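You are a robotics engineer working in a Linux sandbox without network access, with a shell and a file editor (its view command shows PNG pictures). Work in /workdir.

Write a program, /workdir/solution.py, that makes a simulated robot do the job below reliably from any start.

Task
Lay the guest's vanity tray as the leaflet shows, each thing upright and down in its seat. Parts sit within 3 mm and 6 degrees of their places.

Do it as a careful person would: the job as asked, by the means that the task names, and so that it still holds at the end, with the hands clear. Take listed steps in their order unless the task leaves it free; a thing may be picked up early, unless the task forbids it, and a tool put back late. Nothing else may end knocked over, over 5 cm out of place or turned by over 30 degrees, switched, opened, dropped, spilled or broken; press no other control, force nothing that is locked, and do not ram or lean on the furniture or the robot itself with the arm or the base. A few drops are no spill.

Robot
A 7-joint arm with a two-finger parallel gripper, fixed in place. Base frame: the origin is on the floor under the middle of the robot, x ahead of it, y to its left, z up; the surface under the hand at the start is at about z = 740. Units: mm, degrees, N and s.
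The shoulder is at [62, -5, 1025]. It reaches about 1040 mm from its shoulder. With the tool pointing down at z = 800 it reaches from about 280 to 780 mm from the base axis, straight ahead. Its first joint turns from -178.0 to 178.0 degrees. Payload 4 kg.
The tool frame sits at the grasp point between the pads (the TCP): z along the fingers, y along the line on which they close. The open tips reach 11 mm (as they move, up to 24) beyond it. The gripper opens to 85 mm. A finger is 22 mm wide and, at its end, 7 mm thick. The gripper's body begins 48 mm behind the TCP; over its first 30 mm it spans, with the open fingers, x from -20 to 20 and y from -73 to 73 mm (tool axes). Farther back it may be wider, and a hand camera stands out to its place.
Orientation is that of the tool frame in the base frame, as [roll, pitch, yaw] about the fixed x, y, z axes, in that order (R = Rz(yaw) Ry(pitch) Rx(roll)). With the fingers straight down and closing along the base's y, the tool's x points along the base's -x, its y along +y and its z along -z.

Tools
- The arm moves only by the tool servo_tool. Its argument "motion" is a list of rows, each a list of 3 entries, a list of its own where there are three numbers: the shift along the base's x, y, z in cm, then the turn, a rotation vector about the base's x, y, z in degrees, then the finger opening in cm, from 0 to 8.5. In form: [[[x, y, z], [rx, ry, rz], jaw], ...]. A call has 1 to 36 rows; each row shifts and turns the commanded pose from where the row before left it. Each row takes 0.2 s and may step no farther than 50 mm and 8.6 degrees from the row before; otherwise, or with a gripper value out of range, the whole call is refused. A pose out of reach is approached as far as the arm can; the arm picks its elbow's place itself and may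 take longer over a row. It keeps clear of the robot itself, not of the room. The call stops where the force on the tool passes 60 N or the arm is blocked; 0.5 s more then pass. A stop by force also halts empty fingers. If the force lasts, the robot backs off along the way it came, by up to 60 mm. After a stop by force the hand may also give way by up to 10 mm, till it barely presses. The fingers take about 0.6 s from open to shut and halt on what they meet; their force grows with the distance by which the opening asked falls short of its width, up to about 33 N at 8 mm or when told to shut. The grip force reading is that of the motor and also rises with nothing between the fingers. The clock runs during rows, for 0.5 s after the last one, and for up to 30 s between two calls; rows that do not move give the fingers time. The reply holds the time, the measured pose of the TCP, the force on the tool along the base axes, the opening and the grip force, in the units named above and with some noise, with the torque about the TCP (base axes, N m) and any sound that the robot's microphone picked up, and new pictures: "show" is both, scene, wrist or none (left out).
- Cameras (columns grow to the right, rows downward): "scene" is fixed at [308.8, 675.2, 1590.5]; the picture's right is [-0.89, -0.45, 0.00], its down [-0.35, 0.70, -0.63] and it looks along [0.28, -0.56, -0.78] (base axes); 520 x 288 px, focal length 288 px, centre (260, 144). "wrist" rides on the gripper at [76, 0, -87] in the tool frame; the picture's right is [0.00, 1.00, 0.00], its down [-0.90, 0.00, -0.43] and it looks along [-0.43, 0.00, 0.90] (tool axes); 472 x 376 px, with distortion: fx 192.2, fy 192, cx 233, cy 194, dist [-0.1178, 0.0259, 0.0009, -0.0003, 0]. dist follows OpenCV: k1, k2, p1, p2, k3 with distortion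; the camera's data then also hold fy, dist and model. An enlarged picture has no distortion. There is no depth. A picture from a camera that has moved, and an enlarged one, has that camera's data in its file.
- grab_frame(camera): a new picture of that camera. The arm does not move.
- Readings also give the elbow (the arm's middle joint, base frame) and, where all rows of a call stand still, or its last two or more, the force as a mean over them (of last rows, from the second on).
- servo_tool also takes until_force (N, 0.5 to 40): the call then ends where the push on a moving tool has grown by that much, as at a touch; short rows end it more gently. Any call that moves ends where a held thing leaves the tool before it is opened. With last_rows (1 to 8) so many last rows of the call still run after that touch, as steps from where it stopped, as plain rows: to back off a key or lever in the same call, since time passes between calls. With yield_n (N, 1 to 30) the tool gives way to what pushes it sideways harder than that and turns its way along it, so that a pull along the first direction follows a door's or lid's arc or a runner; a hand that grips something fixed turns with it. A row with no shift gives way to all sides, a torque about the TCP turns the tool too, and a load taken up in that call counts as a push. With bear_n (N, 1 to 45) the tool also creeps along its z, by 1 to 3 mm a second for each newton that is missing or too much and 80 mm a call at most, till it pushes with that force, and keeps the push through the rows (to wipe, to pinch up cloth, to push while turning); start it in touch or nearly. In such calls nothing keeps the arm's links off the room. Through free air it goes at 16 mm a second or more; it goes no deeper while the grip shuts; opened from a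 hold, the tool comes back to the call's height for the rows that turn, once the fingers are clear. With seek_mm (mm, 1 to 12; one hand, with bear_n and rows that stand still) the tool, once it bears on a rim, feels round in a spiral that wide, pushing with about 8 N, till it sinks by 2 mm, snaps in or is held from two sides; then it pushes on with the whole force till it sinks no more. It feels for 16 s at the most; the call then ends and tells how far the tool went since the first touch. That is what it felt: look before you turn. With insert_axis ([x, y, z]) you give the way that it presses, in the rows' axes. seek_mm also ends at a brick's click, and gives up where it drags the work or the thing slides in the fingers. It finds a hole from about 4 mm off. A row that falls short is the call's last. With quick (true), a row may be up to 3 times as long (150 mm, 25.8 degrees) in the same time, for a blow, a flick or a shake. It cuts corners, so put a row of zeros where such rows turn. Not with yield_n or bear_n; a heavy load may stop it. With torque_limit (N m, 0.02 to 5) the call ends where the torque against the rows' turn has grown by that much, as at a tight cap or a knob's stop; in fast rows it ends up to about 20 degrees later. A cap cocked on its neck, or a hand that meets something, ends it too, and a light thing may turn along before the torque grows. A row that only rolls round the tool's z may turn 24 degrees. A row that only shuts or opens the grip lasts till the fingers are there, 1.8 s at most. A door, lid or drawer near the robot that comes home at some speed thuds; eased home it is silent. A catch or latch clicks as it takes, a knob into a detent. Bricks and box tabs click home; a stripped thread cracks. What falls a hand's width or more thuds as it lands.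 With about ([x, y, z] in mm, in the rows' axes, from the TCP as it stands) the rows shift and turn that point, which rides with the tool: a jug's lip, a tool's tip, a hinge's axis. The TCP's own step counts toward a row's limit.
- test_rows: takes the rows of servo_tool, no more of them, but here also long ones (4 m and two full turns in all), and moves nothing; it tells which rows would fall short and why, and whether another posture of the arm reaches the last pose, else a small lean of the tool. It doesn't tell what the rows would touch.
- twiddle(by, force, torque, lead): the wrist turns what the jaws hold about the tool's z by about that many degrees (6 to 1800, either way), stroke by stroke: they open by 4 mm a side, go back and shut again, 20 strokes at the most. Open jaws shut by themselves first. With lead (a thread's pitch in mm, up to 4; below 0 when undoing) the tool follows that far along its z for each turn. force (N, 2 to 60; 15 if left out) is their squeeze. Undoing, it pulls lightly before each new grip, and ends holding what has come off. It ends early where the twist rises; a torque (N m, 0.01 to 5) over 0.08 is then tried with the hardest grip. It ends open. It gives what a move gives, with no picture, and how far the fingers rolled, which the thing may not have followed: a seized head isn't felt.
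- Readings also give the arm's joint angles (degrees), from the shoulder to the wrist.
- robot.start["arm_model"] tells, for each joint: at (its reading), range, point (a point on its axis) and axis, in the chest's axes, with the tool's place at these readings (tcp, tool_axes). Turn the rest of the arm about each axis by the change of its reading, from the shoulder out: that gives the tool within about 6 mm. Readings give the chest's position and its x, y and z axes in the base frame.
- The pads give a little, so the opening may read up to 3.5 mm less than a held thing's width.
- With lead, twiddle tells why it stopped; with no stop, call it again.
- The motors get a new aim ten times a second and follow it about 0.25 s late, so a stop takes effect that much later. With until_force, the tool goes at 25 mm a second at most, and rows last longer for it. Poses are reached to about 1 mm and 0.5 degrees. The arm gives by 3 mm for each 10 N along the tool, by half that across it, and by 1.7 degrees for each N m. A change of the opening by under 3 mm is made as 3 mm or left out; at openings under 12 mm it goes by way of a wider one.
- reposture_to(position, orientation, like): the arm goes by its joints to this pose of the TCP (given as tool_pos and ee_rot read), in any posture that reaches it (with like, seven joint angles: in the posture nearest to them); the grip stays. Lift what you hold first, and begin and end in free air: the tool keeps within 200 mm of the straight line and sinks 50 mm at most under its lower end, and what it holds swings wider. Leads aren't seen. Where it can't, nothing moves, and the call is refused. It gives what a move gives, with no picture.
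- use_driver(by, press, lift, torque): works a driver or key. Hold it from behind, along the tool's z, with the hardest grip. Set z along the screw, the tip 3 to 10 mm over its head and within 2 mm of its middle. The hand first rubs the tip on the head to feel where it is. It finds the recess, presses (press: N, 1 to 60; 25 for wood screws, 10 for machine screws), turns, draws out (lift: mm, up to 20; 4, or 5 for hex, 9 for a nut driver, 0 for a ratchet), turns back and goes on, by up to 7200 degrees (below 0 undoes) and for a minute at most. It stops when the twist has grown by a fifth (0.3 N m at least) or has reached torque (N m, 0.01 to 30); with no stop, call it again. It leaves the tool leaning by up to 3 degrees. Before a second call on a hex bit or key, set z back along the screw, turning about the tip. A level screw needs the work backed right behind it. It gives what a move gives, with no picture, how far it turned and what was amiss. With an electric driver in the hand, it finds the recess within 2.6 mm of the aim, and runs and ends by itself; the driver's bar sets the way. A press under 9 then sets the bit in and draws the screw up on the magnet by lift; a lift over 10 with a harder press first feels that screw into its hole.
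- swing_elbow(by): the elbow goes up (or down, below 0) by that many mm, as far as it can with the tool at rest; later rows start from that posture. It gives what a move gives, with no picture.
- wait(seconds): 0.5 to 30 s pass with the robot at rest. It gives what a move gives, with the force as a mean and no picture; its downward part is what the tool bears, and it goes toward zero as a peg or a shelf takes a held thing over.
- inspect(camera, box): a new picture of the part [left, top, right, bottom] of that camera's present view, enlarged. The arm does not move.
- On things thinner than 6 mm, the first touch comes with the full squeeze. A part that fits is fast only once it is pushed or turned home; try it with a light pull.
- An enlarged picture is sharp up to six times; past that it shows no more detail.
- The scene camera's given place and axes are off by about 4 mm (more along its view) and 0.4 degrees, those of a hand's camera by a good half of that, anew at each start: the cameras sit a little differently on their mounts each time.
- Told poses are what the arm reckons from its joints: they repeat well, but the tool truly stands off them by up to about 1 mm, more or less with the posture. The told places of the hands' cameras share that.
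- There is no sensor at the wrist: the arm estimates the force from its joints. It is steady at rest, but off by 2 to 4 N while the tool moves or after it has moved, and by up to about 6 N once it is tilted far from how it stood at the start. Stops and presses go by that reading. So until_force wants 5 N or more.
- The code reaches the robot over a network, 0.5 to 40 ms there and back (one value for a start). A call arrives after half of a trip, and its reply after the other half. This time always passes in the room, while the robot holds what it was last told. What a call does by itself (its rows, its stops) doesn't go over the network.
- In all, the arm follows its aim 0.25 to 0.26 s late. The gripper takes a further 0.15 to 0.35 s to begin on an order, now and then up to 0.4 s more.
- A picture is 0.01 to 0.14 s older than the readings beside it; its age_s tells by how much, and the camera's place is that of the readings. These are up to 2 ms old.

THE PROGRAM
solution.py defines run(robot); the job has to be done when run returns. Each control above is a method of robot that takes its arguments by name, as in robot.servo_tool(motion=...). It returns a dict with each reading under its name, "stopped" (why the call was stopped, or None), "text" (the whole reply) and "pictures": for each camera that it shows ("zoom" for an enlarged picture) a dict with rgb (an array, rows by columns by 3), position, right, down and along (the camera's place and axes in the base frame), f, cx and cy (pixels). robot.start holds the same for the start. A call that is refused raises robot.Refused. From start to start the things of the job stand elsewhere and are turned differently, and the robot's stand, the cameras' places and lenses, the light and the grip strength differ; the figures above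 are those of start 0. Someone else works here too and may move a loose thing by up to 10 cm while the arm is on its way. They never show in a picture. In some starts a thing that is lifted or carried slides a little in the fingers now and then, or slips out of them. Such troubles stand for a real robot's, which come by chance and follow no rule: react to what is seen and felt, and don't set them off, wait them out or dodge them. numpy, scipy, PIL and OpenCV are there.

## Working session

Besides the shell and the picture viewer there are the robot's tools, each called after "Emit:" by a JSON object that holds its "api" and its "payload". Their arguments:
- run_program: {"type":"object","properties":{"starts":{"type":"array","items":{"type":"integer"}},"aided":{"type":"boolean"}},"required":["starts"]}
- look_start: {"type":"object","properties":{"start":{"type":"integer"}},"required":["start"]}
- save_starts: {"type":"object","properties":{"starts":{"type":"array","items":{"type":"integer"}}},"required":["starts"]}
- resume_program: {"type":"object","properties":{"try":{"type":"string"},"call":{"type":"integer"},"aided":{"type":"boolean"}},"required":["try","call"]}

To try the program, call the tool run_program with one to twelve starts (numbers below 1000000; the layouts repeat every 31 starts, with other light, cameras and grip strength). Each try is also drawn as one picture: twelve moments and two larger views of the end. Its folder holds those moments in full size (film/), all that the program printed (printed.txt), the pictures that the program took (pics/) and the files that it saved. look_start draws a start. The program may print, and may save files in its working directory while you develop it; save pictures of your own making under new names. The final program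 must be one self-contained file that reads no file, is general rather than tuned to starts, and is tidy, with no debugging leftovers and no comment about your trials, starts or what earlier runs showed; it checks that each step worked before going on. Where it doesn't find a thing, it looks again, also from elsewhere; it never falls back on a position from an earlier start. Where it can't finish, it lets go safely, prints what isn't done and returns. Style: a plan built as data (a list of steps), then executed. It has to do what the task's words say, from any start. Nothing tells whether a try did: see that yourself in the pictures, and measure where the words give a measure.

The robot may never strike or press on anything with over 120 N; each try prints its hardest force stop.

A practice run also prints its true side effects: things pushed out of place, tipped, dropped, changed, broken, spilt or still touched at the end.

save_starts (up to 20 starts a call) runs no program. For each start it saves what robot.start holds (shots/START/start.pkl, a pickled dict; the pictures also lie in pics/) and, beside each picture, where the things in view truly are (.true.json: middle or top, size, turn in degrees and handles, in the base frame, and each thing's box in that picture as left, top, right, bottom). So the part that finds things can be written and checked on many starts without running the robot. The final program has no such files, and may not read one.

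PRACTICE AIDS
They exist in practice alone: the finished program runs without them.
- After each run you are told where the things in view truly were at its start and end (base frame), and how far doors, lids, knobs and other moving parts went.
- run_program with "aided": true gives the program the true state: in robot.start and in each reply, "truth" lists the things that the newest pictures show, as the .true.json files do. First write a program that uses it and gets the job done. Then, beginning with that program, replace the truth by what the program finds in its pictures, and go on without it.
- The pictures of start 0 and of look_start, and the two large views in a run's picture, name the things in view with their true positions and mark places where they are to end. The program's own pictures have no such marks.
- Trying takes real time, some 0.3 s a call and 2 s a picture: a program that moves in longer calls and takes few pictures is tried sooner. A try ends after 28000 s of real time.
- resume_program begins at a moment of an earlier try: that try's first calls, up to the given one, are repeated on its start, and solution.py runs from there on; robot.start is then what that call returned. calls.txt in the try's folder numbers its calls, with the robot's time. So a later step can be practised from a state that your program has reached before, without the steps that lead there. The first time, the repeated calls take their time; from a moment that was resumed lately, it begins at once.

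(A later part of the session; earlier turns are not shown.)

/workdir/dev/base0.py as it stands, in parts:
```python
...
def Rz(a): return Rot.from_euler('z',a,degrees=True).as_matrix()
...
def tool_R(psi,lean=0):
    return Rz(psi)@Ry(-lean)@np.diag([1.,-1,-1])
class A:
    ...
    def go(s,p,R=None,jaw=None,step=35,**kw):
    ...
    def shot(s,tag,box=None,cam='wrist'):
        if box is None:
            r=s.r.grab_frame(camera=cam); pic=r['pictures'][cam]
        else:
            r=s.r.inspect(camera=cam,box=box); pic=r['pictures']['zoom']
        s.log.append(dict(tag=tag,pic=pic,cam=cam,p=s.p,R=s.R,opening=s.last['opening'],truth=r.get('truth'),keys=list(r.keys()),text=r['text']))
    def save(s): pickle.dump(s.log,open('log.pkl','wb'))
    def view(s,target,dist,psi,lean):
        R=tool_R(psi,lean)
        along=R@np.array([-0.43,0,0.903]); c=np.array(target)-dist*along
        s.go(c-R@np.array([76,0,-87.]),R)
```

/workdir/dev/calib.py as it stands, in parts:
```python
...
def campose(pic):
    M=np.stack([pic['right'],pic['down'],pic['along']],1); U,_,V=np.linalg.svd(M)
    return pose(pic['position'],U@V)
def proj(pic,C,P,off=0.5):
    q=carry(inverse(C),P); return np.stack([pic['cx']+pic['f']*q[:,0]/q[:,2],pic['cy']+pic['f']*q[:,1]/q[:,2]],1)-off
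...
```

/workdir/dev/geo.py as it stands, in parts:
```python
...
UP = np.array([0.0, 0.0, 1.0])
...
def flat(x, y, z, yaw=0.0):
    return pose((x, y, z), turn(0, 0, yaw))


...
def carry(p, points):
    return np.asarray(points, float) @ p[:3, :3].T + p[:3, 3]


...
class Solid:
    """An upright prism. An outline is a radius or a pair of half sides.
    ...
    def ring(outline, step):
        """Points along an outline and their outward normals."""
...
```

View /workdir/v/a.png

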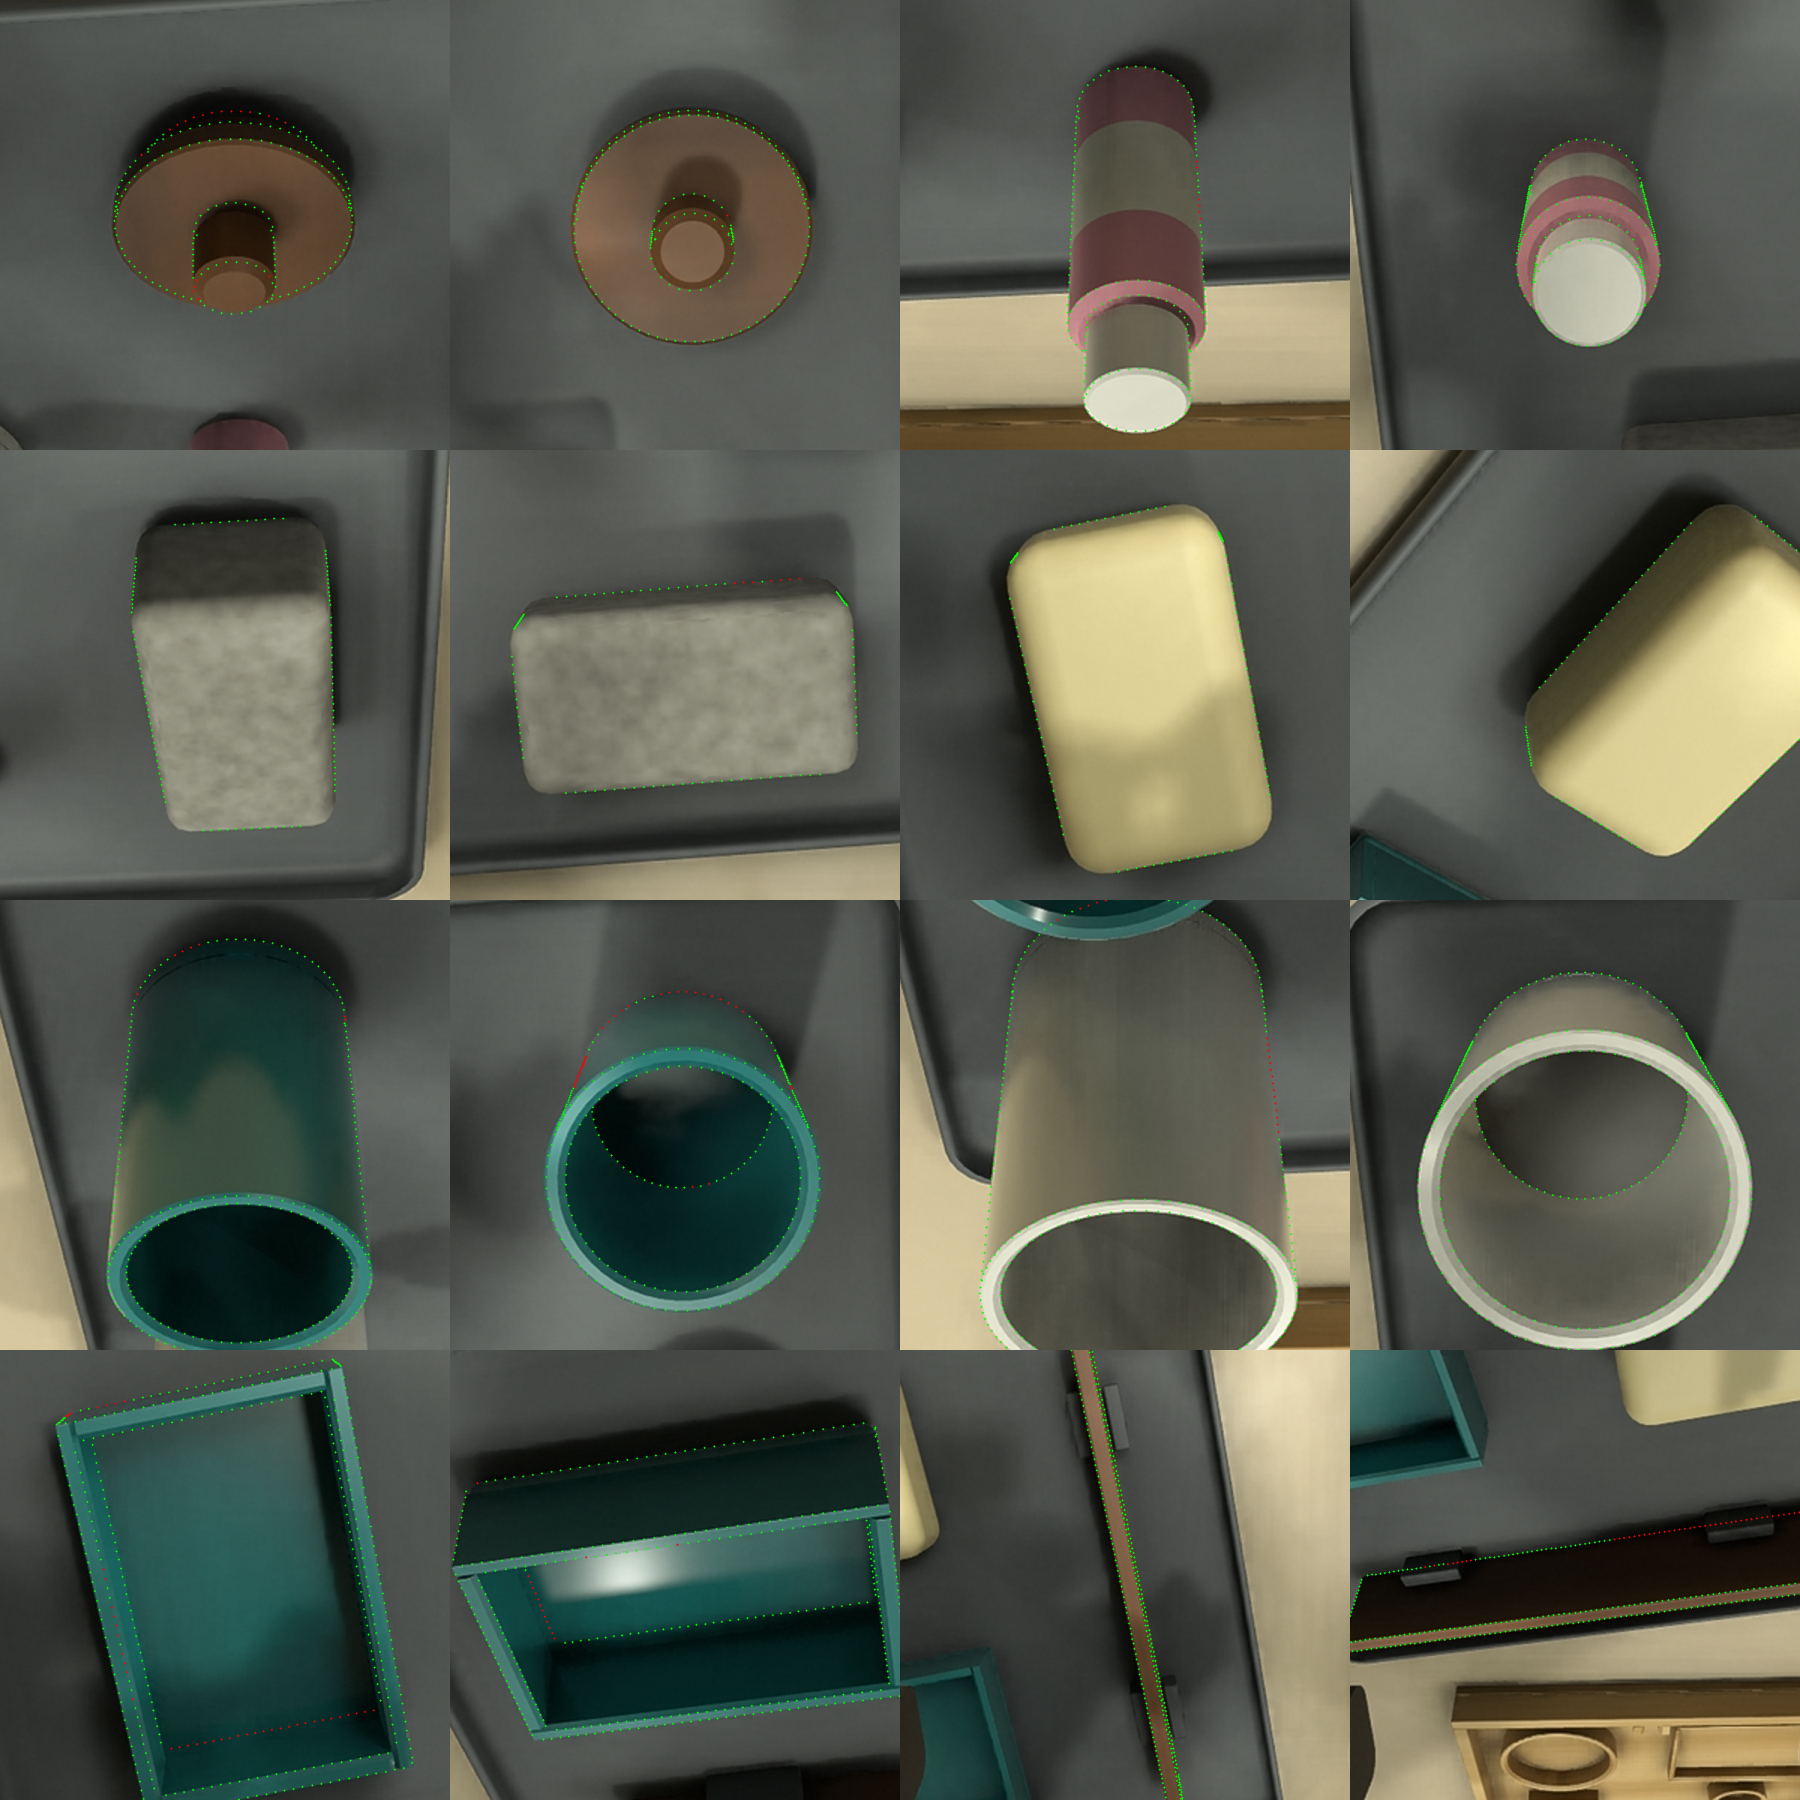

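```bash
cd /workdir; sed 's/^        print(.go.*$//' dev/base0.py | cat - > solution.py; cat >> solution.py <<'EOF'
def box_at(pic,P,half):
    d=np.array(P)-pic['position']; z=d@pic['along']; u=pic['cx']+pic['f']*(d@pic['right'])/z; v=pic['cy']+pic['f']*(d@pic['down'])/z
    r=half*pic['f']/z
    return [max(u-r,0),max(v-r*.6,0),min(u+r,520),min(v+r*.6,288)]
def run(robot):
    a=A(robot)
    T={t['name']:t for t in robot.start['truth']}
    sg=np.sign(robot.start['joint angles'][6])
    c=np.array(T['vanity tray']['centre'])
    sc=robot.start['pictures']['scene']
    a.log.append(dict(tag='scene',pic=sc,cam='scene',p=a.p,R=a.R,opening=85,truth=robot.start['truth']))
    a.go([500,c[1],1020],tool_R(sg*90),step=45)
    for az in (-20,10,40):
        a.go(Rz(az)@[520,0,1020],tool_R(az,20),step=45)
        a.shot('wide',[63,40,403,310])
    for n in ('jar stopper','vanity tray'):
        a.shot('scenezoom',box_at(sc,T[n]['centre'],230),'scene')
    for psi in (80,0,-80):
        a.view(c,270,psi,10); a.shot('tray',[113,90,353,280])
    for n,psi in (('pumice stone',-90),('jar stopper',-30),('cotton jar',-20),('rinsing cup',-20),('lotion miniature',0),('divider strip',None),('soap rest',None),('guest soap',None)):
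        c=np.array(T[n]['centre'])
        if psi is None: psi=T['soap rest']['yaw']+90
        lean=0 if np.hypot(c[0]-60,c[1])<680 else 22
        a.go([c[0],c[1],max(880,T[n]['foot_top_z'][1]+65)],tool_R(psi,lean),step=45)
        a.shot(n,[143,115,323,260] if n!='divider strip' else [103,80,363,290])
    a.save()
EOF
```

```text
(no output)
```

Emit:
{"api": "run_program", "payload": {"starts": [1,3,4,6,8,9,13,14,15,17,18,19], "aided": true}}

```text
start 1: the program ran to its end; ended at 34 s after 31 calls; force stops 0; side effects: none; picture: runs/006_start1/film.png
truly, at the start (base frame, mm): vanity tray middle [609.0, 213.0, 751.0], turned -89.0 degrees; divider strip middle [555.0, 433.0, 762.0], turned 170.0 degrees; soap rest middle [512.0, 532.0, 756.0], turned -100.0 degrees; guest soap middle [630.0, 511.0, 760.0], turned -100.0 degrees; lotion miniature middle [594.0, -27.0, 785.0], turned -79.0 degrees; cotton jar middle [696.0, -102.0, 780.0], turned -79.0 degrees; jar stopper middle [607.0, -120.0, 759.0], turned -79.0 degrees; pumice stone middle [528.0, -77.0, 758.0], turned -79.0 degrees; rinsing cup middle [677.0, -10.0, 786.0], turned -79.0 degrees; soap parts tray middle [565.0, 487.0, 748.0], turned -100.0 degrees
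truly, at the end (base frame, mm): vanity tray middle [609.0, 213.0, 751.0], turned -89.0 degrees; divider strip middle [555.0, 433.0, 762.0], turned 170.0 degrees; soap rest middle [512.0, 532.0, 756.0], turned -100.0 degrees; guest soap middle [630.0, 511.0, 760.0], turned -100.0 degrees; lotion miniature middle [594.0, -27.0, 785.0], turned -79.0 degrees; cotton jar middle [696.0, -102.0, 780.0], turned -79.0 degrees; jar stopper middle [607.0, -120.0, 759.0], turned -79.0 degrees; pumice stone middle [528.0, -77.0, 758.0], turned -79.0 degrees; rinsing cup middle [677.0, -10.0, 786.0], turned -79.0 degrees; soap parts tray middle [565.0, 487.0, 748.0], turned -100.0 degrees; vanity tray leaflet middle [957.0, 241.0, 873.0], turned -84.0 degrees

start 3: the program ran to its end; ended at 37 s after 31 calls; force stops 0; side effects: none; picture: runs/006_start3/film.png
truly, at the start (base frame, mm): vanity tray middle [639.0, 122.0, 751.0], turned -85.0 degrees; divider strip middle [615.0, 351.0, 762.0], turned 178.0 degrees; soap rest middle [558.0, 443.0, 756.0], turned -92.0 degrees; guest soap middle [678.0, 438.0, 760.0], turned -92.0 degrees; lotion miniature middle [675.0, -144.0, 785.0], turned -84.0 degrees; cotton jar middle [769.0, -230.0, 780.0], turned -84.0 degrees; jar stopper middle [679.0, -238.0, 759.0], turned -84.0 degrees; pumice stone middle [604.0, -189.0, 758.0], turned -84.0 degrees; rinsing cup middle [760.0, -136.0, 786.0], turned -84.0 degrees; jar parts tray middle [690.0, -190.0, 746.0], turned -84.0 degrees
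truly, at the end (base frame, mm): vanity tray middle [639.0, 122.0, 751.0], turned -85.0 degrees; divider strip middle [615.0, 351.0, 762.0], turned 178.0 degrees; soap rest middle [558.0, 443.0, 756.0], turned -92.0 degrees; guest soap middle [678.0, 438.0, 760.0], turned -92.0 degrees; lotion miniature middle [675.0, -144.0, 785.0], turned -84.0 degrees; cotton jar middle [769.0, -230.0, 780.0], turned -84.0 degrees; jar stopper middle [679.0, -238.0, 759.0], turned -84.0 degrees; pumice stone middle [604.0, -189.0, 758.0], turned -84.0 degrees; rinsing cup middle [760.0, -136.0, 786.0], turned -84.0 degrees; soap parts tray middle [617.0, 406.0, 748.0], turned -92.0 degrees

start 4: the program ran to its end; ended at 33 s after 31 calls; force stops 0; side effects: none; picture: runs/006_start4/film.png
truly, at the start (base frame, mm): vanity tray middle [608.0, 17.0, 751.0], turned -91.0 degrees; divider strip middle [602.0, 231.0, 762.0], turned -159.0 degrees; soap rest middle [514.0, 293.0, 756.0], turned -69.0 degrees; guest soap middle [626.0, 336.0, 760.0], turned -69.0 degrees; lotion miniature middle [608.0, -210.0, 785.0], turned -92.0 degrees; cotton jar middle [689.0, -308.0, 780.0], turned -92.0 degrees; jar stopper middle [599.0, -304.0, 759.0], turned -92.0 degrees; pumice stone middle [532.0, -244.0, 758.0], turned -92.0 degrees; rinsing cup middle [693.0, -214.0, 786.0], turned -92.0 degrees; jar parts tray middle [616.0, -258.0, 746.0], turned -92.0 degrees
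truly, at the end (base frame, mm): vanity tray middle [608.0, 17.0, 751.0], turned -91.0 degrees; divider strip middle [602.0, 231.0, 762.0], turned -159.0 degrees; soap rest middle [514.0, 293.0, 756.0], turned -69.0 degrees; guest soap middle [626.0, 336.0, 760.0], turned -69.0 degrees; lotion miniature middle [608.0, -210.0, 785.0], turned -92.0 degrees; cotton jar middle [689.0, -308.0, 780.0], turned -92.0 degrees; jar stopper middle [599.0, -304.0, 759.0], turned -92.0 degrees; pumice stone middle [532.0, -244.0, 758.0], turned -92.0 degrees; rinsing cup middle [693.0, -214.0, 786.0], turned -92.0 degrees; soap parts tray middle [582.0, 282.0, 748.0], turned -69.0 degrees; vanity tray leaflet middle [907.0, -16.0, 873.0], turned -90.0 degrees

start 6: the program ran to its end; ended at 36 s after 31 calls; force stops 0; side effects: none; picture: runs/006_start6/film.png
truly, at the start (base frame, mm): vanity tray middle [591.0, 73.0, 751.0], turned -73.0 degrees; divider strip middle [561.0, 288.0, 762.0], turned -173.0 degrees; soap rest middle [490.0, 369.0, 756.0], turned -83.0 degrees; guest soap middle [609.0, 385.0, 760.0], turned -83.0 degrees; lotion miniature middle [592.0, -165.0, 785.0], turned -101.0 degrees; cotton jar middle [659.0, -273.0, 780.0], turned -101.0 degrees; jar stopper middle [570.0, -256.0, 759.0], turned -101.0 degrees; pumice stone middle [512.0, -188.0, 758.0], turned -101.0 degrees; rinsing cup middle [676.0, -181.0, 786.0], turned -101.0 degrees; jar parts tray middle [594.0, -213.0, 746.0], turned -101.0 degrees; vanity tray leaflet middle [931.0, -24.0, 873.0], turned -109.0 degrees
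truly, at the end (base frame, mm): vanity tray middle [591.0, 73.0, 751.0], turned -73.0 degrees; divider strip middle [561.0, 288.0, 762.0], turned -173.0 degrees; soap rest middle [490.0, 369.0, 756.0], turned -83.0 degrees; guest soap middle [609.0, 385.0, 760.0], turned -83.0 degrees; lotion miniature middle [592.0, -165.0, 785.0], turned -101.0 degrees; cotton jar middle [659.0, -273.0, 780.0], turned -101.0 degrees; jar stopper middle [570.0, -256.0, 759.0], turned -101.0 degrees; pumice stone middle [512.0, -188.0, 758.0], turned -101.0 degrees; rinsing cup middle [676.0, -181.0, 786.0], turned -101.0 degrees; soap parts tray middle [554.0, 342.0, 748.0], turned -83.0 degrees

start 8: the program ran to its end; ended at 35 s after 31 calls; force stops 0; side effects: none; picture: runs/006_start8/film.png
truly, at the start (base frame, mm): vanity tray middle [561.0, 165.0, 751.0], turned -97.0 degrees; divider strip middle [472.0, 384.0, 762.0], turned 161.0 degrees; soap rest middle [444.0, 489.0, 756.0], turned -109.0 degrees; guest soap middle [557.0, 450.0, 760.0], turned -109.0 degrees; lotion miniature middle [528.0, -84.0, 785.0], turned -70.0 degrees; cotton jar middle [639.0, -144.0, 780.0], turned -70.0 degrees; jar stopper middle [555.0, -174.0, 759.0], turned -70.0 degrees; pumice stone middle [470.0, -144.0, 758.0], turned -70.0 degrees; rinsing cup middle [608.0, -56.0, 786.0], turned -70.0 degrees; jar parts tray middle [553.0, -125.0, 746.0], turned -70.0 degrees; soap parts tray middle [489.0, 436.0, 748.0], turned -109.0 degrees; vanity tray leaflet middle [915.0, 268.0, 873.0], turned -107.0 degrees
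truly, at the end (base frame, mm): vanity tray middle [561.0, 165.0, 751.0], turned -97.0 degrees; divider strip middle [472.0, 384.0, 762.0], turned 161.0 degrees; soap rest middle [444.0, 489.0, 756.0], turned -109.0 degrees; guest soap middle [557.0, 450.0, 760.0], turned -109.0 degrees; cotton jar middle [639.0, -144.0, 780.0], turned -70.0 degrees; jar stopper middle [555.0, -174.0, 759.0], turned -70.0 degrees; rinsing cup middle [608.0, -56.0, 786.0], turned -70.0 degrees; soap parts tray middle [489.0, 436.0, 748.0], turned -109.0 degrees; vanity tray leaflet middle [915.0, 268.0, 873.0], turned -107.0 degrees

start 9: the program ran to its end; ended at 35 s after 31 calls; force stops 0; side effects: none; picture: runs/006_start9/film.png
truly, at the start (base frame, mm): vanity tray middle [608.0, 221.0, 751.0], turned -99.0 degrees; divider strip middle [578.0, 463.0, 762.0], turned -174.0 degrees; soap rest middle [509.0, 547.0, 756.0], turned -84.0 degrees; guest soap middle [629.0, 559.0, 760.0], turned -84.0 degrees; lotion miniature middle [611.0, -5.0, 785.0], turned -106.0 degrees; cotton jar middle [668.0, -118.0, 780.0], turned -106.0 degrees; jar stopper middle [581.0, -94.0, 759.0], turned -106.0 degrees; pumice stone middle [529.0, -21.0, 758.0], turned -106.0 degrees; rinsing cup middle [693.0, -28.0, 786.0], turned -106.0 degrees; soap parts tray middle [573.0, 518.0, 748.0], turned -84.0 degrees
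truly, at the end (base frame, mm): vanity tray middle [608.0, 221.0, 751.0], turned -99.0 degrees; divider strip middle [578.0, 463.0, 762.0], turned -174.0 degrees; soap rest middle [509.0, 547.0, 756.0], turned -84.0 degrees; guest soap middle [629.0, 559.0, 760.0], turned -84.0 degrees; lotion miniature middle [611.0, -5.0, 785.0], turned -106.0 degrees; cotton jar middle [668.0, -118.0, 780.0], turned -106.0 degrees; jar stopper middle [581.0, -94.0, 759.0], turned -106.0 degrees; pumice stone middle [529.0, -21.0, 758.0], turned -106.0 degrees; rinsing cup middle [693.0, -28.0, 786.0], turned -106.0 degrees; soap parts tray middle [573.0, 518.0, 748.0], turned -84.0 degrees; vanity tray leaflet middle [914.0, 252.0, 873.0], turned -96.0 degrees

start 13: the program ran to its end; ended at 35 s after 31 calls; force stops 0; side effects: none; picture: runs/006_start13/film.png
truly, at the start (base frame, mm): vanity tray middle [718.0, 125.0, 751.0], turned -89.0 degrees; divider strip middle [640.0, 317.0, 762.0], turned -176.0 degrees; soap rest middle [573.0, 402.0, 756.0], turned -86.0 degrees; guest soap middle [693.0, 412.0, 760.0], turned -86.0 degrees; lotion miniature middle [698.0, -87.0, 785.0], turned -75.0 degrees; cotton jar middle [804.0, -156.0, 780.0], turned -75.0 degrees; jar stopper middle [717.0, -179.0, 759.0], turned -75.0 degrees; pumice stone middle [635.0, -143.0, 758.0], turned -75.0 degrees; rinsing cup middle [780.0, -65.0, 786.0], turned -75.0 degrees; jar parts tray middle [720.0, -130.0, 746.0], turned -75.0 degrees
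truly, at the end (base frame, mm): vanity tray middle [718.0, 125.0, 751.0], turned -89.0 degrees; divider strip middle [640.0, 317.0, 762.0], turned -176.0 degrees; soap rest middle [573.0, 402.0, 756.0], turned -86.0 degrees; guest soap middle [693.0, 412.0, 760.0], turned -86.0 degrees; lotion miniature middle [698.0, -87.0, 785.0], turned -75.0 degrees; cotton jar middle [804.0, -156.0, 780.0], turned -75.0 degrees; jar stopper middle [717.0, -179.0, 759.0], turned -75.0 degrees; pumice stone middle [635.0, -143.0, 758.0], turned -75.0 degrees; rinsing cup middle [780.0, -65.0, 786.0], turned -75.0 degrees; soap parts tray middle [636.0, 372.0, 748.0], turned -86.0 degrees

start 14: the program ran to its end; ended at 33 s after 31 calls; force stops 0; side effects: none; picture: runs/006_start14/film.png
truly, at the start (base frame, mm): vanity tray middle [587.0, 120.0, 751.0], turned -94.0 degrees; divider strip middle [551.0, 305.0, 762.0], turned 179.0 degrees; soap rest middle [493.0, 395.0, 756.0], turned -91.0 degrees; guest soap middle [613.0, 394.0, 760.0], turned -91.0 degrees; lotion miniature middle [610.0, -104.0, 785.0], turned -80.0 degrees; cotton jar middle [709.0, -183.0, 780.0], turned -80.0 degrees; jar stopper middle [621.0, -198.0, 759.0], turned -80.0 degrees; pumice stone middle [542.0, -153.0, 758.0], turned -80.0 degrees; rinsing cup middle [694.0, -90.0, 786.0], turned -80.0 degrees; soap parts tray middle [552.0, 360.0, 748.0], turned -91.0 degrees
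truly, at the end (base frame, mm): vanity tray middle [587.0, 120.0, 751.0], turned -94.0 degrees; divider strip middle [551.0, 305.0, 762.0], turned 179.0 degrees; soap rest middle [493.0, 395.0, 756.0], turned -91.0 degrees; guest soap middle [613.0, 394.0, 760.0], turned -91.0 degrees; lotion miniature middle [610.0, -104.0, 785.0], turned -80.0 degrees; cotton jar middle [709.0, -183.0, 780.0], turned -80.0 degrees; jar stopper middle [621.0, -198.0, 759.0], turned -80.0 degrees; pumice stone middle [542.0, -153.0, 758.0], turned -80.0 degrees; rinsing cup middle [694.0, -90.0, 786.0], turned -80.0 degrees; soap parts tray middle [552.0, 360.0, 748.0], turned -91.0 degrees

start 15: the program ran to its end; ended at 38 s after 31 calls; force stops 0; side effects: none; picture: runs/006_start15/film.png
truly, at the start (base frame, mm): vanity tray middle [695.0, 97.0, 751.0], turned -74.0 degrees; divider strip middle [645.0, 339.0, 762.0], turned 161.0 degrees; soap rest middle [618.0, 444.0, 756.0], turned -109.0 degrees; guest soap middle [731.0, 405.0, 760.0], turned -109.0 degrees; lotion miniature middle [690.0, -137.0, 785.0], turned -81.0 degrees; cotton jar middle [789.0, -217.0, 780.0], turned -81.0 degrees; jar stopper middle [700.0, -231.0, 759.0], turned -81.0 degrees; pumice stone middle [622.0, -186.0, 758.0], turned -81.0 degrees; rinsing cup middle [774.0, -124.0, 786.0], turned -81.0 degrees
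truly, at the end (base frame, mm): vanity tray middle [695.0, 97.0, 751.0], turned -74.0 degrees; divider strip middle [645.0, 339.0, 762.0], turned 161.0 degrees; soap rest middle [618.0, 444.0, 756.0], turned -109.0 degrees; guest soap middle [731.0, 405.0, 760.0], turned -109.0 degrees; lotion miniature middle [690.0, -137.0, 785.0], turned -81.0 degrees; cotton jar middle [789.0, -217.0, 780.0], turned -81.0 degrees; jar stopper middle [700.0, -231.0, 759.0], turned -81.0 degrees; pumice stone middle [622.0, -186.0, 758.0], turned -81.0 degrees; rinsing cup middle [774.0, -124.0, 786.0], turned -81.0 degrees; soap parts tray middle [663.0, 391.0, 748.0], turned -109.0 degrees

start 17: the program ran to its end; ended at 36 s after 31 calls; force stops 0; side effects: none; picture: runs/006_start17/film.png
truly, at the start (base frame, mm): vanity tray middle [635.0, 120.0, 751.0], turned -90.0 degrees; divider strip middle [581.0, 295.0, 762.0], turned 178.0 degrees; soap rest middle [523.0, 386.0, 756.0], turned -92.0 degrees; guest soap middle [643.0, 383.0, 760.0], turned -92.0 degrees; lotion miniature middle [638.0, -104.0, 785.0], turned -70.0 degrees; cotton jar middle [749.0, -164.0, 780.0], turned -70.0 degrees; jar stopper middle [665.0, -194.0, 759.0], turned -70.0 degrees; pumice stone middle [580.0, -164.0, 758.0], turned -70.0 degrees; rinsing cup middle [718.0, -76.0, 786.0], turned -70.0 degrees; soap parts tray middle [582.0, 350.0, 748.0], turned -92.0 degrees
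truly, at the end (base frame, mm): vanity tray middle [635.0, 120.0, 751.0], turned -90.0 degrees; divider strip middle [581.0, 295.0, 762.0], turned 178.0 degrees; soap rest middle [523.0, 386.0, 756.0], turned -92.0 degrees; guest soap middle [643.0, 383.0, 760.0], turned -92.0 degrees; lotion miniature middle [638.0, -104.0, 785.0], turned -70.0 degrees; cotton jar middle [749.0, -164.0, 780.0], turned -70.0 degrees; jar stopper middle [665.0, -194.0, 759.0], turned -70.0 degrees; pumice stone middle [580.0, -164.0, 758.0], turned -70.0 degrees; rinsing cup middle [718.0, -76.0, 786.0], turned -70.0 degrees; soap parts tray middle [582.0, 350.0, 748.0], turned -92.0 degrees

start 18: the program ran to its end; ended at 38 s after 31 calls; force stops 0; side effects: none; picture: runs/006_start18/film.png
truly, at the start (base frame, mm): vanity tray middle [649.0, 85.0, 751.0], turned -81.0 degrees; divider strip middle [629.0, 317.0, 762.0], turned -166.0 degrees; soap rest middle [549.0, 389.0, 756.0], turned -76.0 degrees; guest soap middle [665.0, 419.0, 760.0], turned -76.0 degrees; lotion miniature middle [649.0, -129.0, 785.0], turned -84.0 degrees; cotton jar middle [744.0, -213.0, 780.0], turned -84.0 degrees; jar stopper middle [655.0, -223.0, 759.0], turned -84.0 degrees; pumice stone middle [579.0, -174.0, 758.0], turned -84.0 degrees; rinsing cup middle [734.0, -119.0, 786.0], turned -84.0 degrees; soap parts tray middle [615.0, 370.0, 748.0], turned -76.0 degrees
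truly, at the end (base frame, mm): vanity tray middle [649.0, 85.0, 751.0], turned -81.0 degrees; divider strip middle [629.0, 317.0, 762.0], turned -166.0 degrees; soap rest middle [549.0, 389.0, 756.0], turned -76.0 degrees; guest soap middle [665.0, 419.0, 760.0], turned -76.0 degrees; lotion miniature middle [649.0, -129.0, 785.0], turned -84.0 degrees; cotton jar middle [744.0, -213.0, 780.0], turned -84.0 degrees; jar stopper middle [655.0, -223.0, 759.0], turned -84.0 degrees; pumice stone middle [579.0, -174.0, 758.0], turned -84.0 degrees; rinsing cup middle [734.0, -119.0, 786.0], turned -84.0 degrees; soap parts tray middle [615.0, 370.0, 748.0], turned -76.0 degrees; vanity tray leaflet middle [976.0, 202.0, 873.0], turned -81.0 degrees

start 19: the program ran to its end; ended at 40 s after 31 calls; force stops 0; side effects: none; picture: runs/006_start19/film.png
truly, at the start (base frame, mm): vanity tray middle [647.0, 138.0, 751.0], turned -97.0 degrees; divider strip middle [651.0, 356.0, 762.0], turned -171.0 degrees; soap rest middle [579.0, 436.0, 756.0], turned -81.0 degrees; guest soap middle [697.0, 454.0, 760.0], turned -81.0 degrees; lotion miniature middle [644.0, -126.0, 785.0], turned -104.0 degrees; cotton jar middle [703.0, -238.0, 780.0], turned -104.0 degrees; jar stopper middle [615.0, -215.0, 759.0], turned -104.0 degrees; pumice stone middle [562.0, -143.0, 758.0], turned -104.0 degrees; rinsing cup middle [726.0, -147.0, 786.0], turned -104.0 degrees; jar parts tray middle [642.0, -174.0, 746.0], turned -104.0 degrees
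truly, at the end (base frame, mm): vanity tray middle [647.0, 138.0, 751.0], turned -97.0 degrees; divider strip middle [651.0, 356.0, 762.0], turned -171.0 degrees; soap rest middle [579.0, 436.0, 756.0], turned -81.0 degrees; guest soap middle [697.0, 454.0, 760.0], turned -81.0 degrees; lotion miniature middle [644.0, -126.0, 785.0], turned -104.0 degrees; cotton jar middle [703.0, -238.0, 780.0], turned -104.0 degrees; jar stopper middle [615.0, -215.0, 759.0], turned -104.0 degrees; pumice stone middle [562.0, -143.0, 758.0], turned -104.0 degrees; rinsing cup middle [726.0, -147.0, 786.0], turned -104.0 degrees; soap parts tray middle [643.0, 411.0, 748.0], turned -81.0 degrees
```

```bash
cd /workdir; cat > dev/colstat.py <<'EOF'
from calib import *
import glob
MOD={
'vanity tray':[Solid((102,107),0,22)],
'divider strip':[Solid((94,3),0,36)],
'soap rest':[Solid((27,40),0,24)],
'guest soap':[Solid((20,33),0,31)],
'lotion miniature':[Solid(13,0,64),Solid(9.5,64,82)],
'cotton jar':[Solid(24,0,72)],
'jar stopper':[Solid(24.5,8,14),Solid(8,14,30)],
'pumice stone':[Solid((32,17),0,27)],
'rinsing cup':[Solid(28,0,85)],
'jar parts tray':[Solid((100,125),0,4)],'soap parts tray':[Solid((100,125),0,4)]}
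def sil(pic,C,O,model):
    m=np.zeros(pic['rgb'].shape[:2],np.uint8)
    for s in model:
        r=s.ring(s.outline,3)[0]+s.at; P=np.vstack([r+s.z0*UP,r+s.z1*UP])
        cv2.fillConvexPoly(m,cv2.convexHull(np.round(proj(pic,C,carry(O,P))).astype(np.int32)),1)
    return m
def feats(rgb):
    l=np.log(cv2.GaussianBlur(rgb.astype(np.float32),(0,0),.8)+8)
    return np.stack([l.mean(2),l[...,0]-l[...,1],l[...,1]-l[...,2]],-1)
def tableref(F,pic,C):
    X,Y=np.meshgrid(np.arange(450,850,8.),np.arange(-400,650,8.)); uv=np.round(proj(pic,C,np.stack([X.ravel(),Y.ravel(),X.ravel()*0+740],1))).astype(int)
    h,w=F.shape[:2]; ok=(uv[:,0]>=0)&(uv[:,0]<w)&(uv[:,1]>=0)&(uv[:,1]<h); f=F[uv[ok,1],uv[ok,0]]
    f=f[f[:,0]>np.percentile(f[:,0],45)]
    sub=f[::max(1,len(f)//300)]; k=np.exp(-np.sum(((sub[:,None]-f[None])/[.2,.025,.04])**2,2)); k=k[k.sum(1).argmax()]
    return k@f/k.sum()
D={}
ims=[]
for f in sorted(glob.glob('/workdir/runs/006_*/log.pkl')):
    L=pickle.load(open(f,'rb')); T={t['name']:t for v in L for t in v['truth']}
    for j,v in enumerate(L):
        if v['tag'] not in('wide','scenezoom'): continue
        pic=v['pic']; C=campose(pic); F=feats(pic['rgb']); ref=tableref(F,pic,C); F=F-ref
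        if j in(1,2,3,4): ims.append(cv2.resize(pic['rgb'][:,:,::-1],(400,318)))
        S={n:sil(pic,C,flat(*T[n]['centre'][:2],T[n]['foot_top_z'][0],T[n]['yaw']),MOD[n]) for n in MOD if n in T}
        ok=np.ones(F.shape[:2],bool)
        if v['cam']=='wrist': ok[290:]=False
        e=5 if v['cam']=='wrist' else 15
        for n,m in S.items():
            k=cv2.erode(m,np.ones((e,e)))>0
            for o,mo in S.items():
                if o!=n and ('parts' not in o or n=='vanity tray'): k&=cv2.dilate(mo,np.ones((e+4,e+4)))==0
            k&=ok
            if k.sum()>10: D.setdefault(n,[]).append((v['cam'],F[k][np.random.randint(k.sum(),size=150)]))
        k=sil(pic,C,flat(600,120,740),[Solid((130,480),0,.1)])>0
        for o,mo in S.items(): k&=cv2.dilate(mo,np.ones((e+10,e+10)))==0
        k&=ok
        if len(S)==11 and k.sum()>10: D.setdefault('table',[]).append((v['cam'],F[k][np.random.randint(k.sum(),size=150)]))
        if j in (2,5): print(f[-16:-8],v['tag'],np.round(ref,2),end=' | ')
pickle.dump(D,open('/workdir/dev/col.pkl','wb'))
cv2.imwrite('/workdir/v/a.png',np.vstack([np.hstack(ims[i:i+4]) for i in (0,8,28,44)]))
cols=[(0,140,200),(0,0,120),(200,200,0),(0,255,255),(200,100,255),(120,120,0),(0,60,255),(160,160,160),(255,255,255),(255,0,0),(255,0,0),(0,200,0)]
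P=np.zeros((700,1500,3),np.uint8)
pts=[(c,p) for c,n in zip(cols,list(MOD)+['table']) for p in np.vstack([d for _,d in D[n]])[::3]]
import random; random.shuffle(pts)
for c,p in pts:
    cv2.circle(P,(int(450+p[1]*400),int(300-p[2]*500)),1,c,-1); cv2.circle(P,(int(1250+p[2]*500),int(150-p[0]*220)),1,c,-1)
cv2.imwrite('/workdir/v/b.png',P)
EOF
cd dev; python3 colstat.py
```

```text
6_start1 wide [4.94 0.06 0.22] | 6_start1 scenezoom [5.01 0.1  0.23] | _start13 wide [5.3  0.09 0.26] | _start13 scenezoom [5.26 0.08 0.27] | _start14 wide [5.02 0.05 0.26] | _start14 scenezoom [5.09 0.06 0.26] | _start15 wide [5.11 0.06 0.23] | _start15 scenezoom [5.13 0.02 0.22] | _start17 wide [5.14 0.09 0.24] | _start17 scenezoom [5.19 0.13 0.24] | _start18 wide [5.04 0.01 0.19] | _start18 scenezoom [5.13 0.04 0.21] | _start19 wide [5.15 0.09 0.28] | _start19 scenezoom [5.14 0.18 0.32] | 6_start3 wide [ 4.98 -0.    0.2 ] | 6_start3 scenezoom [4.98 0.02 0.19] | 6_start4 wide [5.07 0.04 0.21] | 6_start4 scenezoom [5.2  0.02 0.2 ] | 6_start6 wide [5.16 0.03 0.2 ] | 6_start6 scenezoom [5.31 0.02 0.2 ] | 6_start8 wide [5.18 0.09 0.22] | 6_start8 scenezoom [5.19 0.02 0.19] | 6_start9 wide [5.27 0.   0.2 ] | 6_start9 scenezoom [5.27 0.04 0.22] | 
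```

View /workdir/v/a.png

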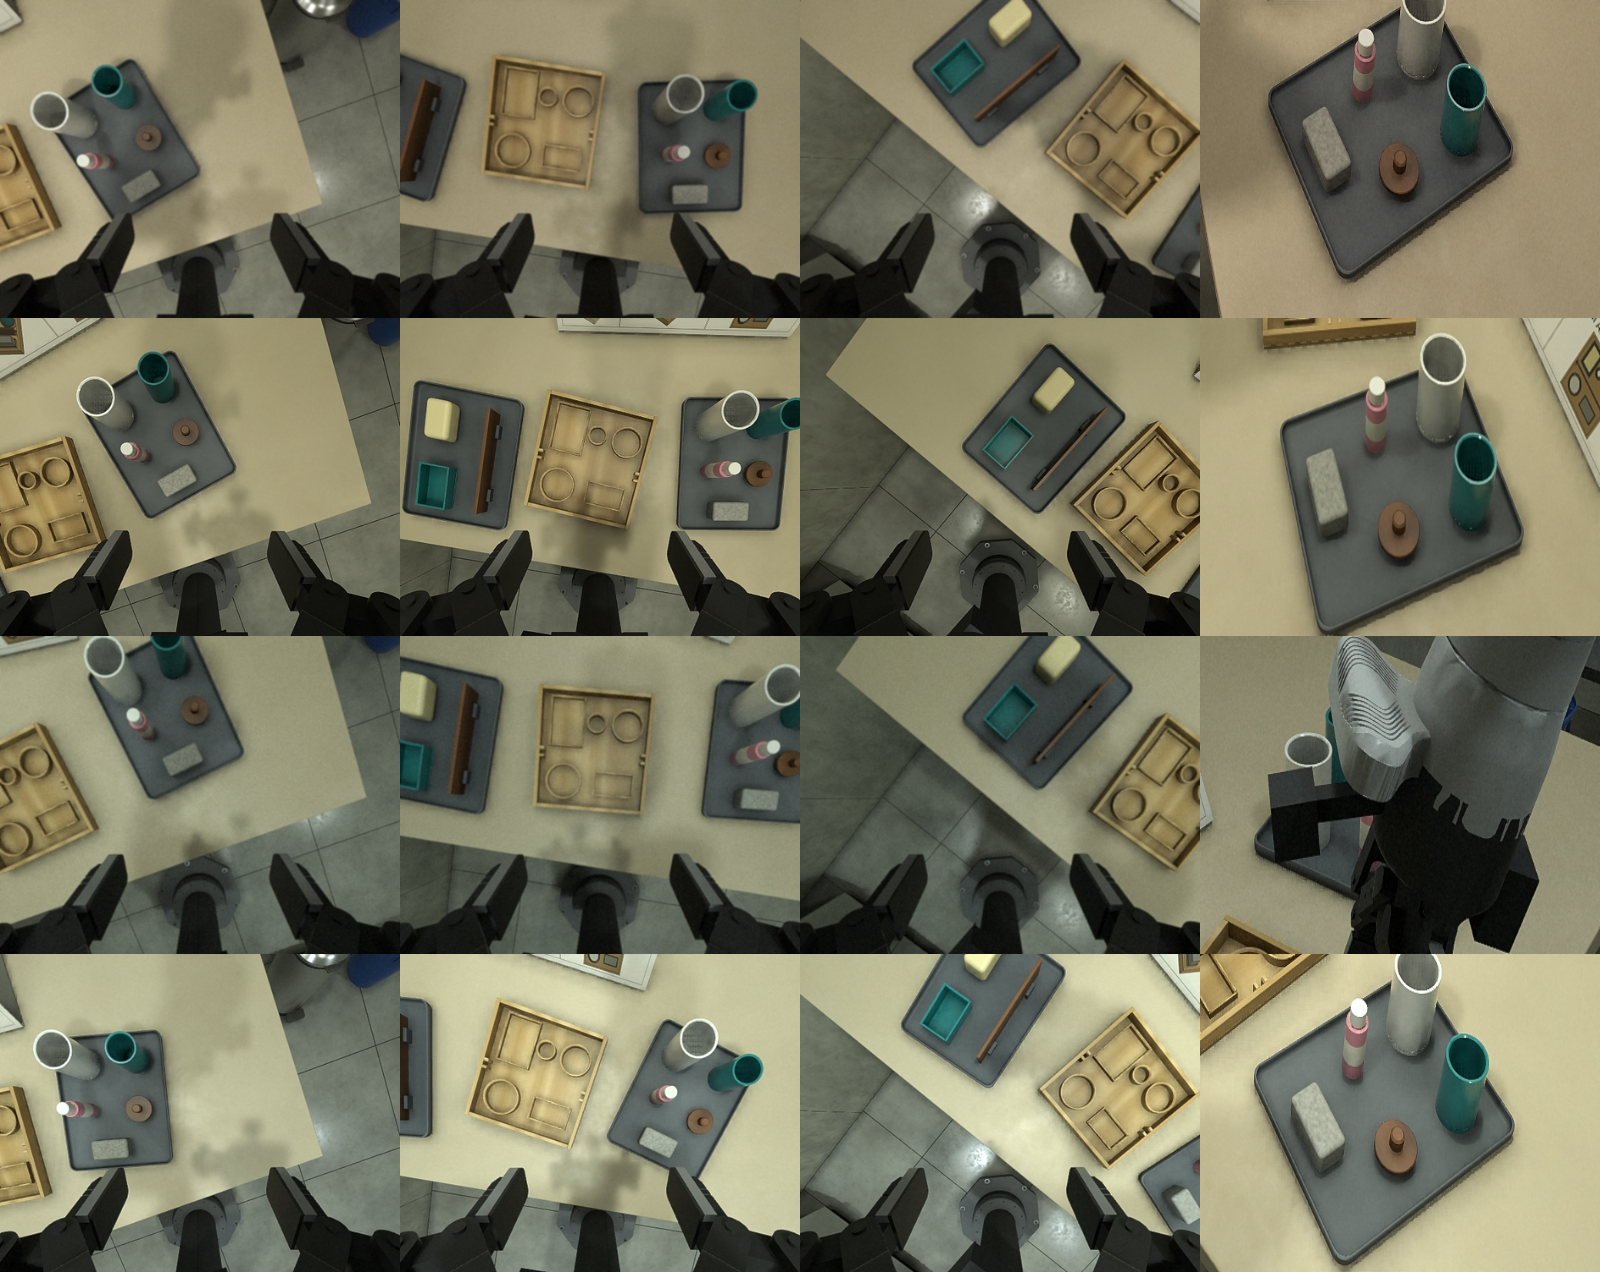

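View /workdir/v/b.png

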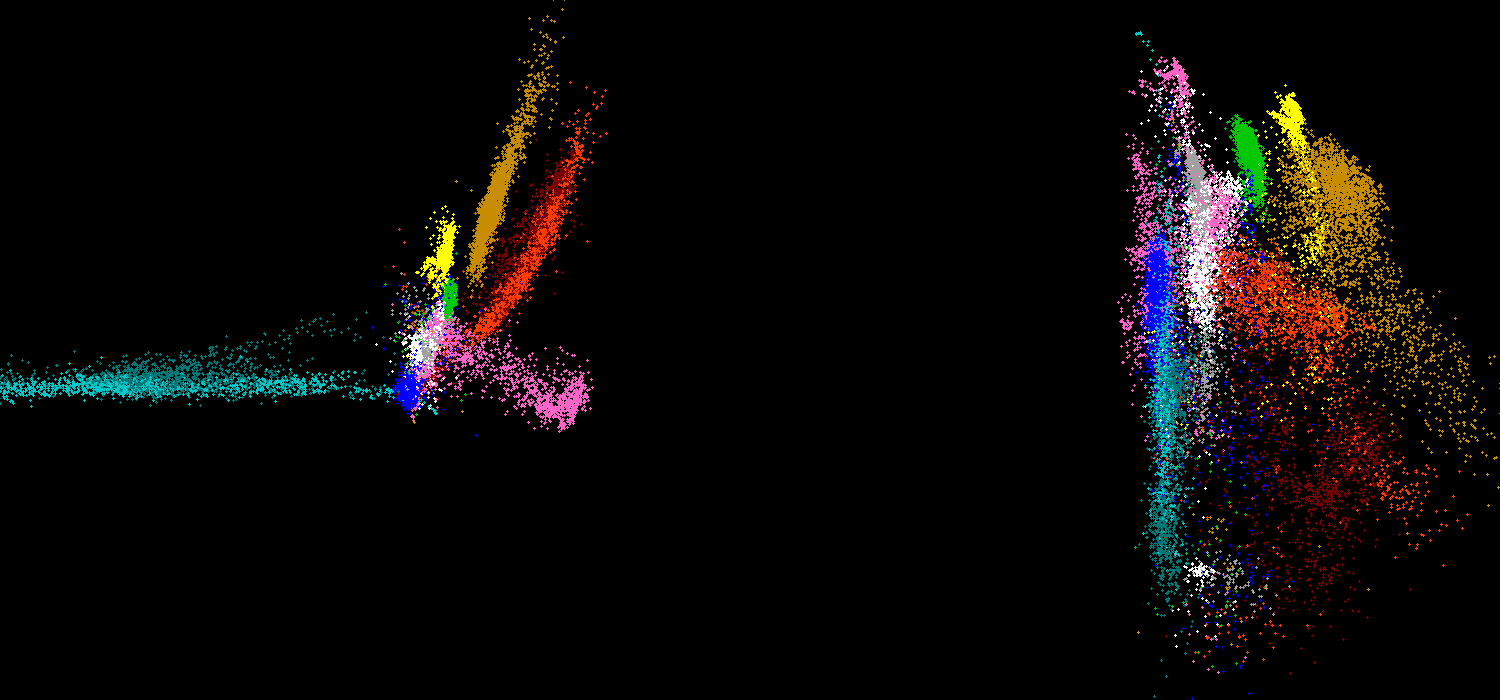

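```bash
cd /workdir/dev; python3 - <<'EOF'
import pickle,numpy as np
D={n:np.vstack([d for c,d in v]) for n,v in pickle.load(open('col.pkl','rb')).items()}
cl={'table':D['table'],'slate':np.vstack([D['jar parts tray'],D['soap parts tray']]),'wood':D['vanity tray'],
'brown':np.vstack([D['divider strip'],D['jar stopper']]),'teal':np.vstack([D['soap rest'],D['cotton jar']]),'yellow':D['guest soap'],
'pink':D['lotion miniature'][D['lotion miniature'][:,1]>.12],'pale':np.vstack([D['pumice stone'],D['rinsing cup']])}
for n,X in cl.items():
    w=np.ones(len(X))
    for _ in range(30):
        m=w@X/w.sum(); C=((X-m).T*w)@(X-m)/len(X); d=np.sum((X-m)@np.linalg.inv(C)*(X-m),1); w=(5+3)/(5+d)
    C=C+np.diag([.1,.012,.014])**2
    L=np.linalg.cholesky(C)
    print(f'    "{n}": ({tuple(np.round(m,2).tolist())}, {tuple(np.round(L[np.tril_indices(3)],3).tolist())}),')
EOF
```

```text
    "table": ((-0.0, -0.0, -0.0), (0.118, -0.0, 0.013, -0.003, 0.001, 0.017)),
    "slate": ((-0.63, -0.1, -0.18), (0.167, -0.0, 0.016, -0.001, 0.005, 0.02)),
    "wood": ((-0.3, 0.1, 0.19), (0.27, -0.021, 0.023, -0.039, 0.038, 0.037)),
    "brown": ((-0.92, 0.19, 0.08), (0.389, -0.021, 0.067, -0.048, 0.076, 0.033)),
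    "teal": ((-1.1, -0.82, -0.17), (0.376, 0.201, 0.196, 0.001, 0.003, 0.022)),
    "yellow": ((0.05, -0.01, 0.09), (0.232, -0.002, 0.016, -0.007, 0.007, 0.023)),
    "pink": ((-0.49, 0.26, -0.2), (0.249, -0.006, 0.053, 0.001, -0.011, 0.032)),
    "pale": ((-0.33, -0.06, -0.1), (0.303, 0.001, 0.016, -0.006, 0.008, 0.021)),
```

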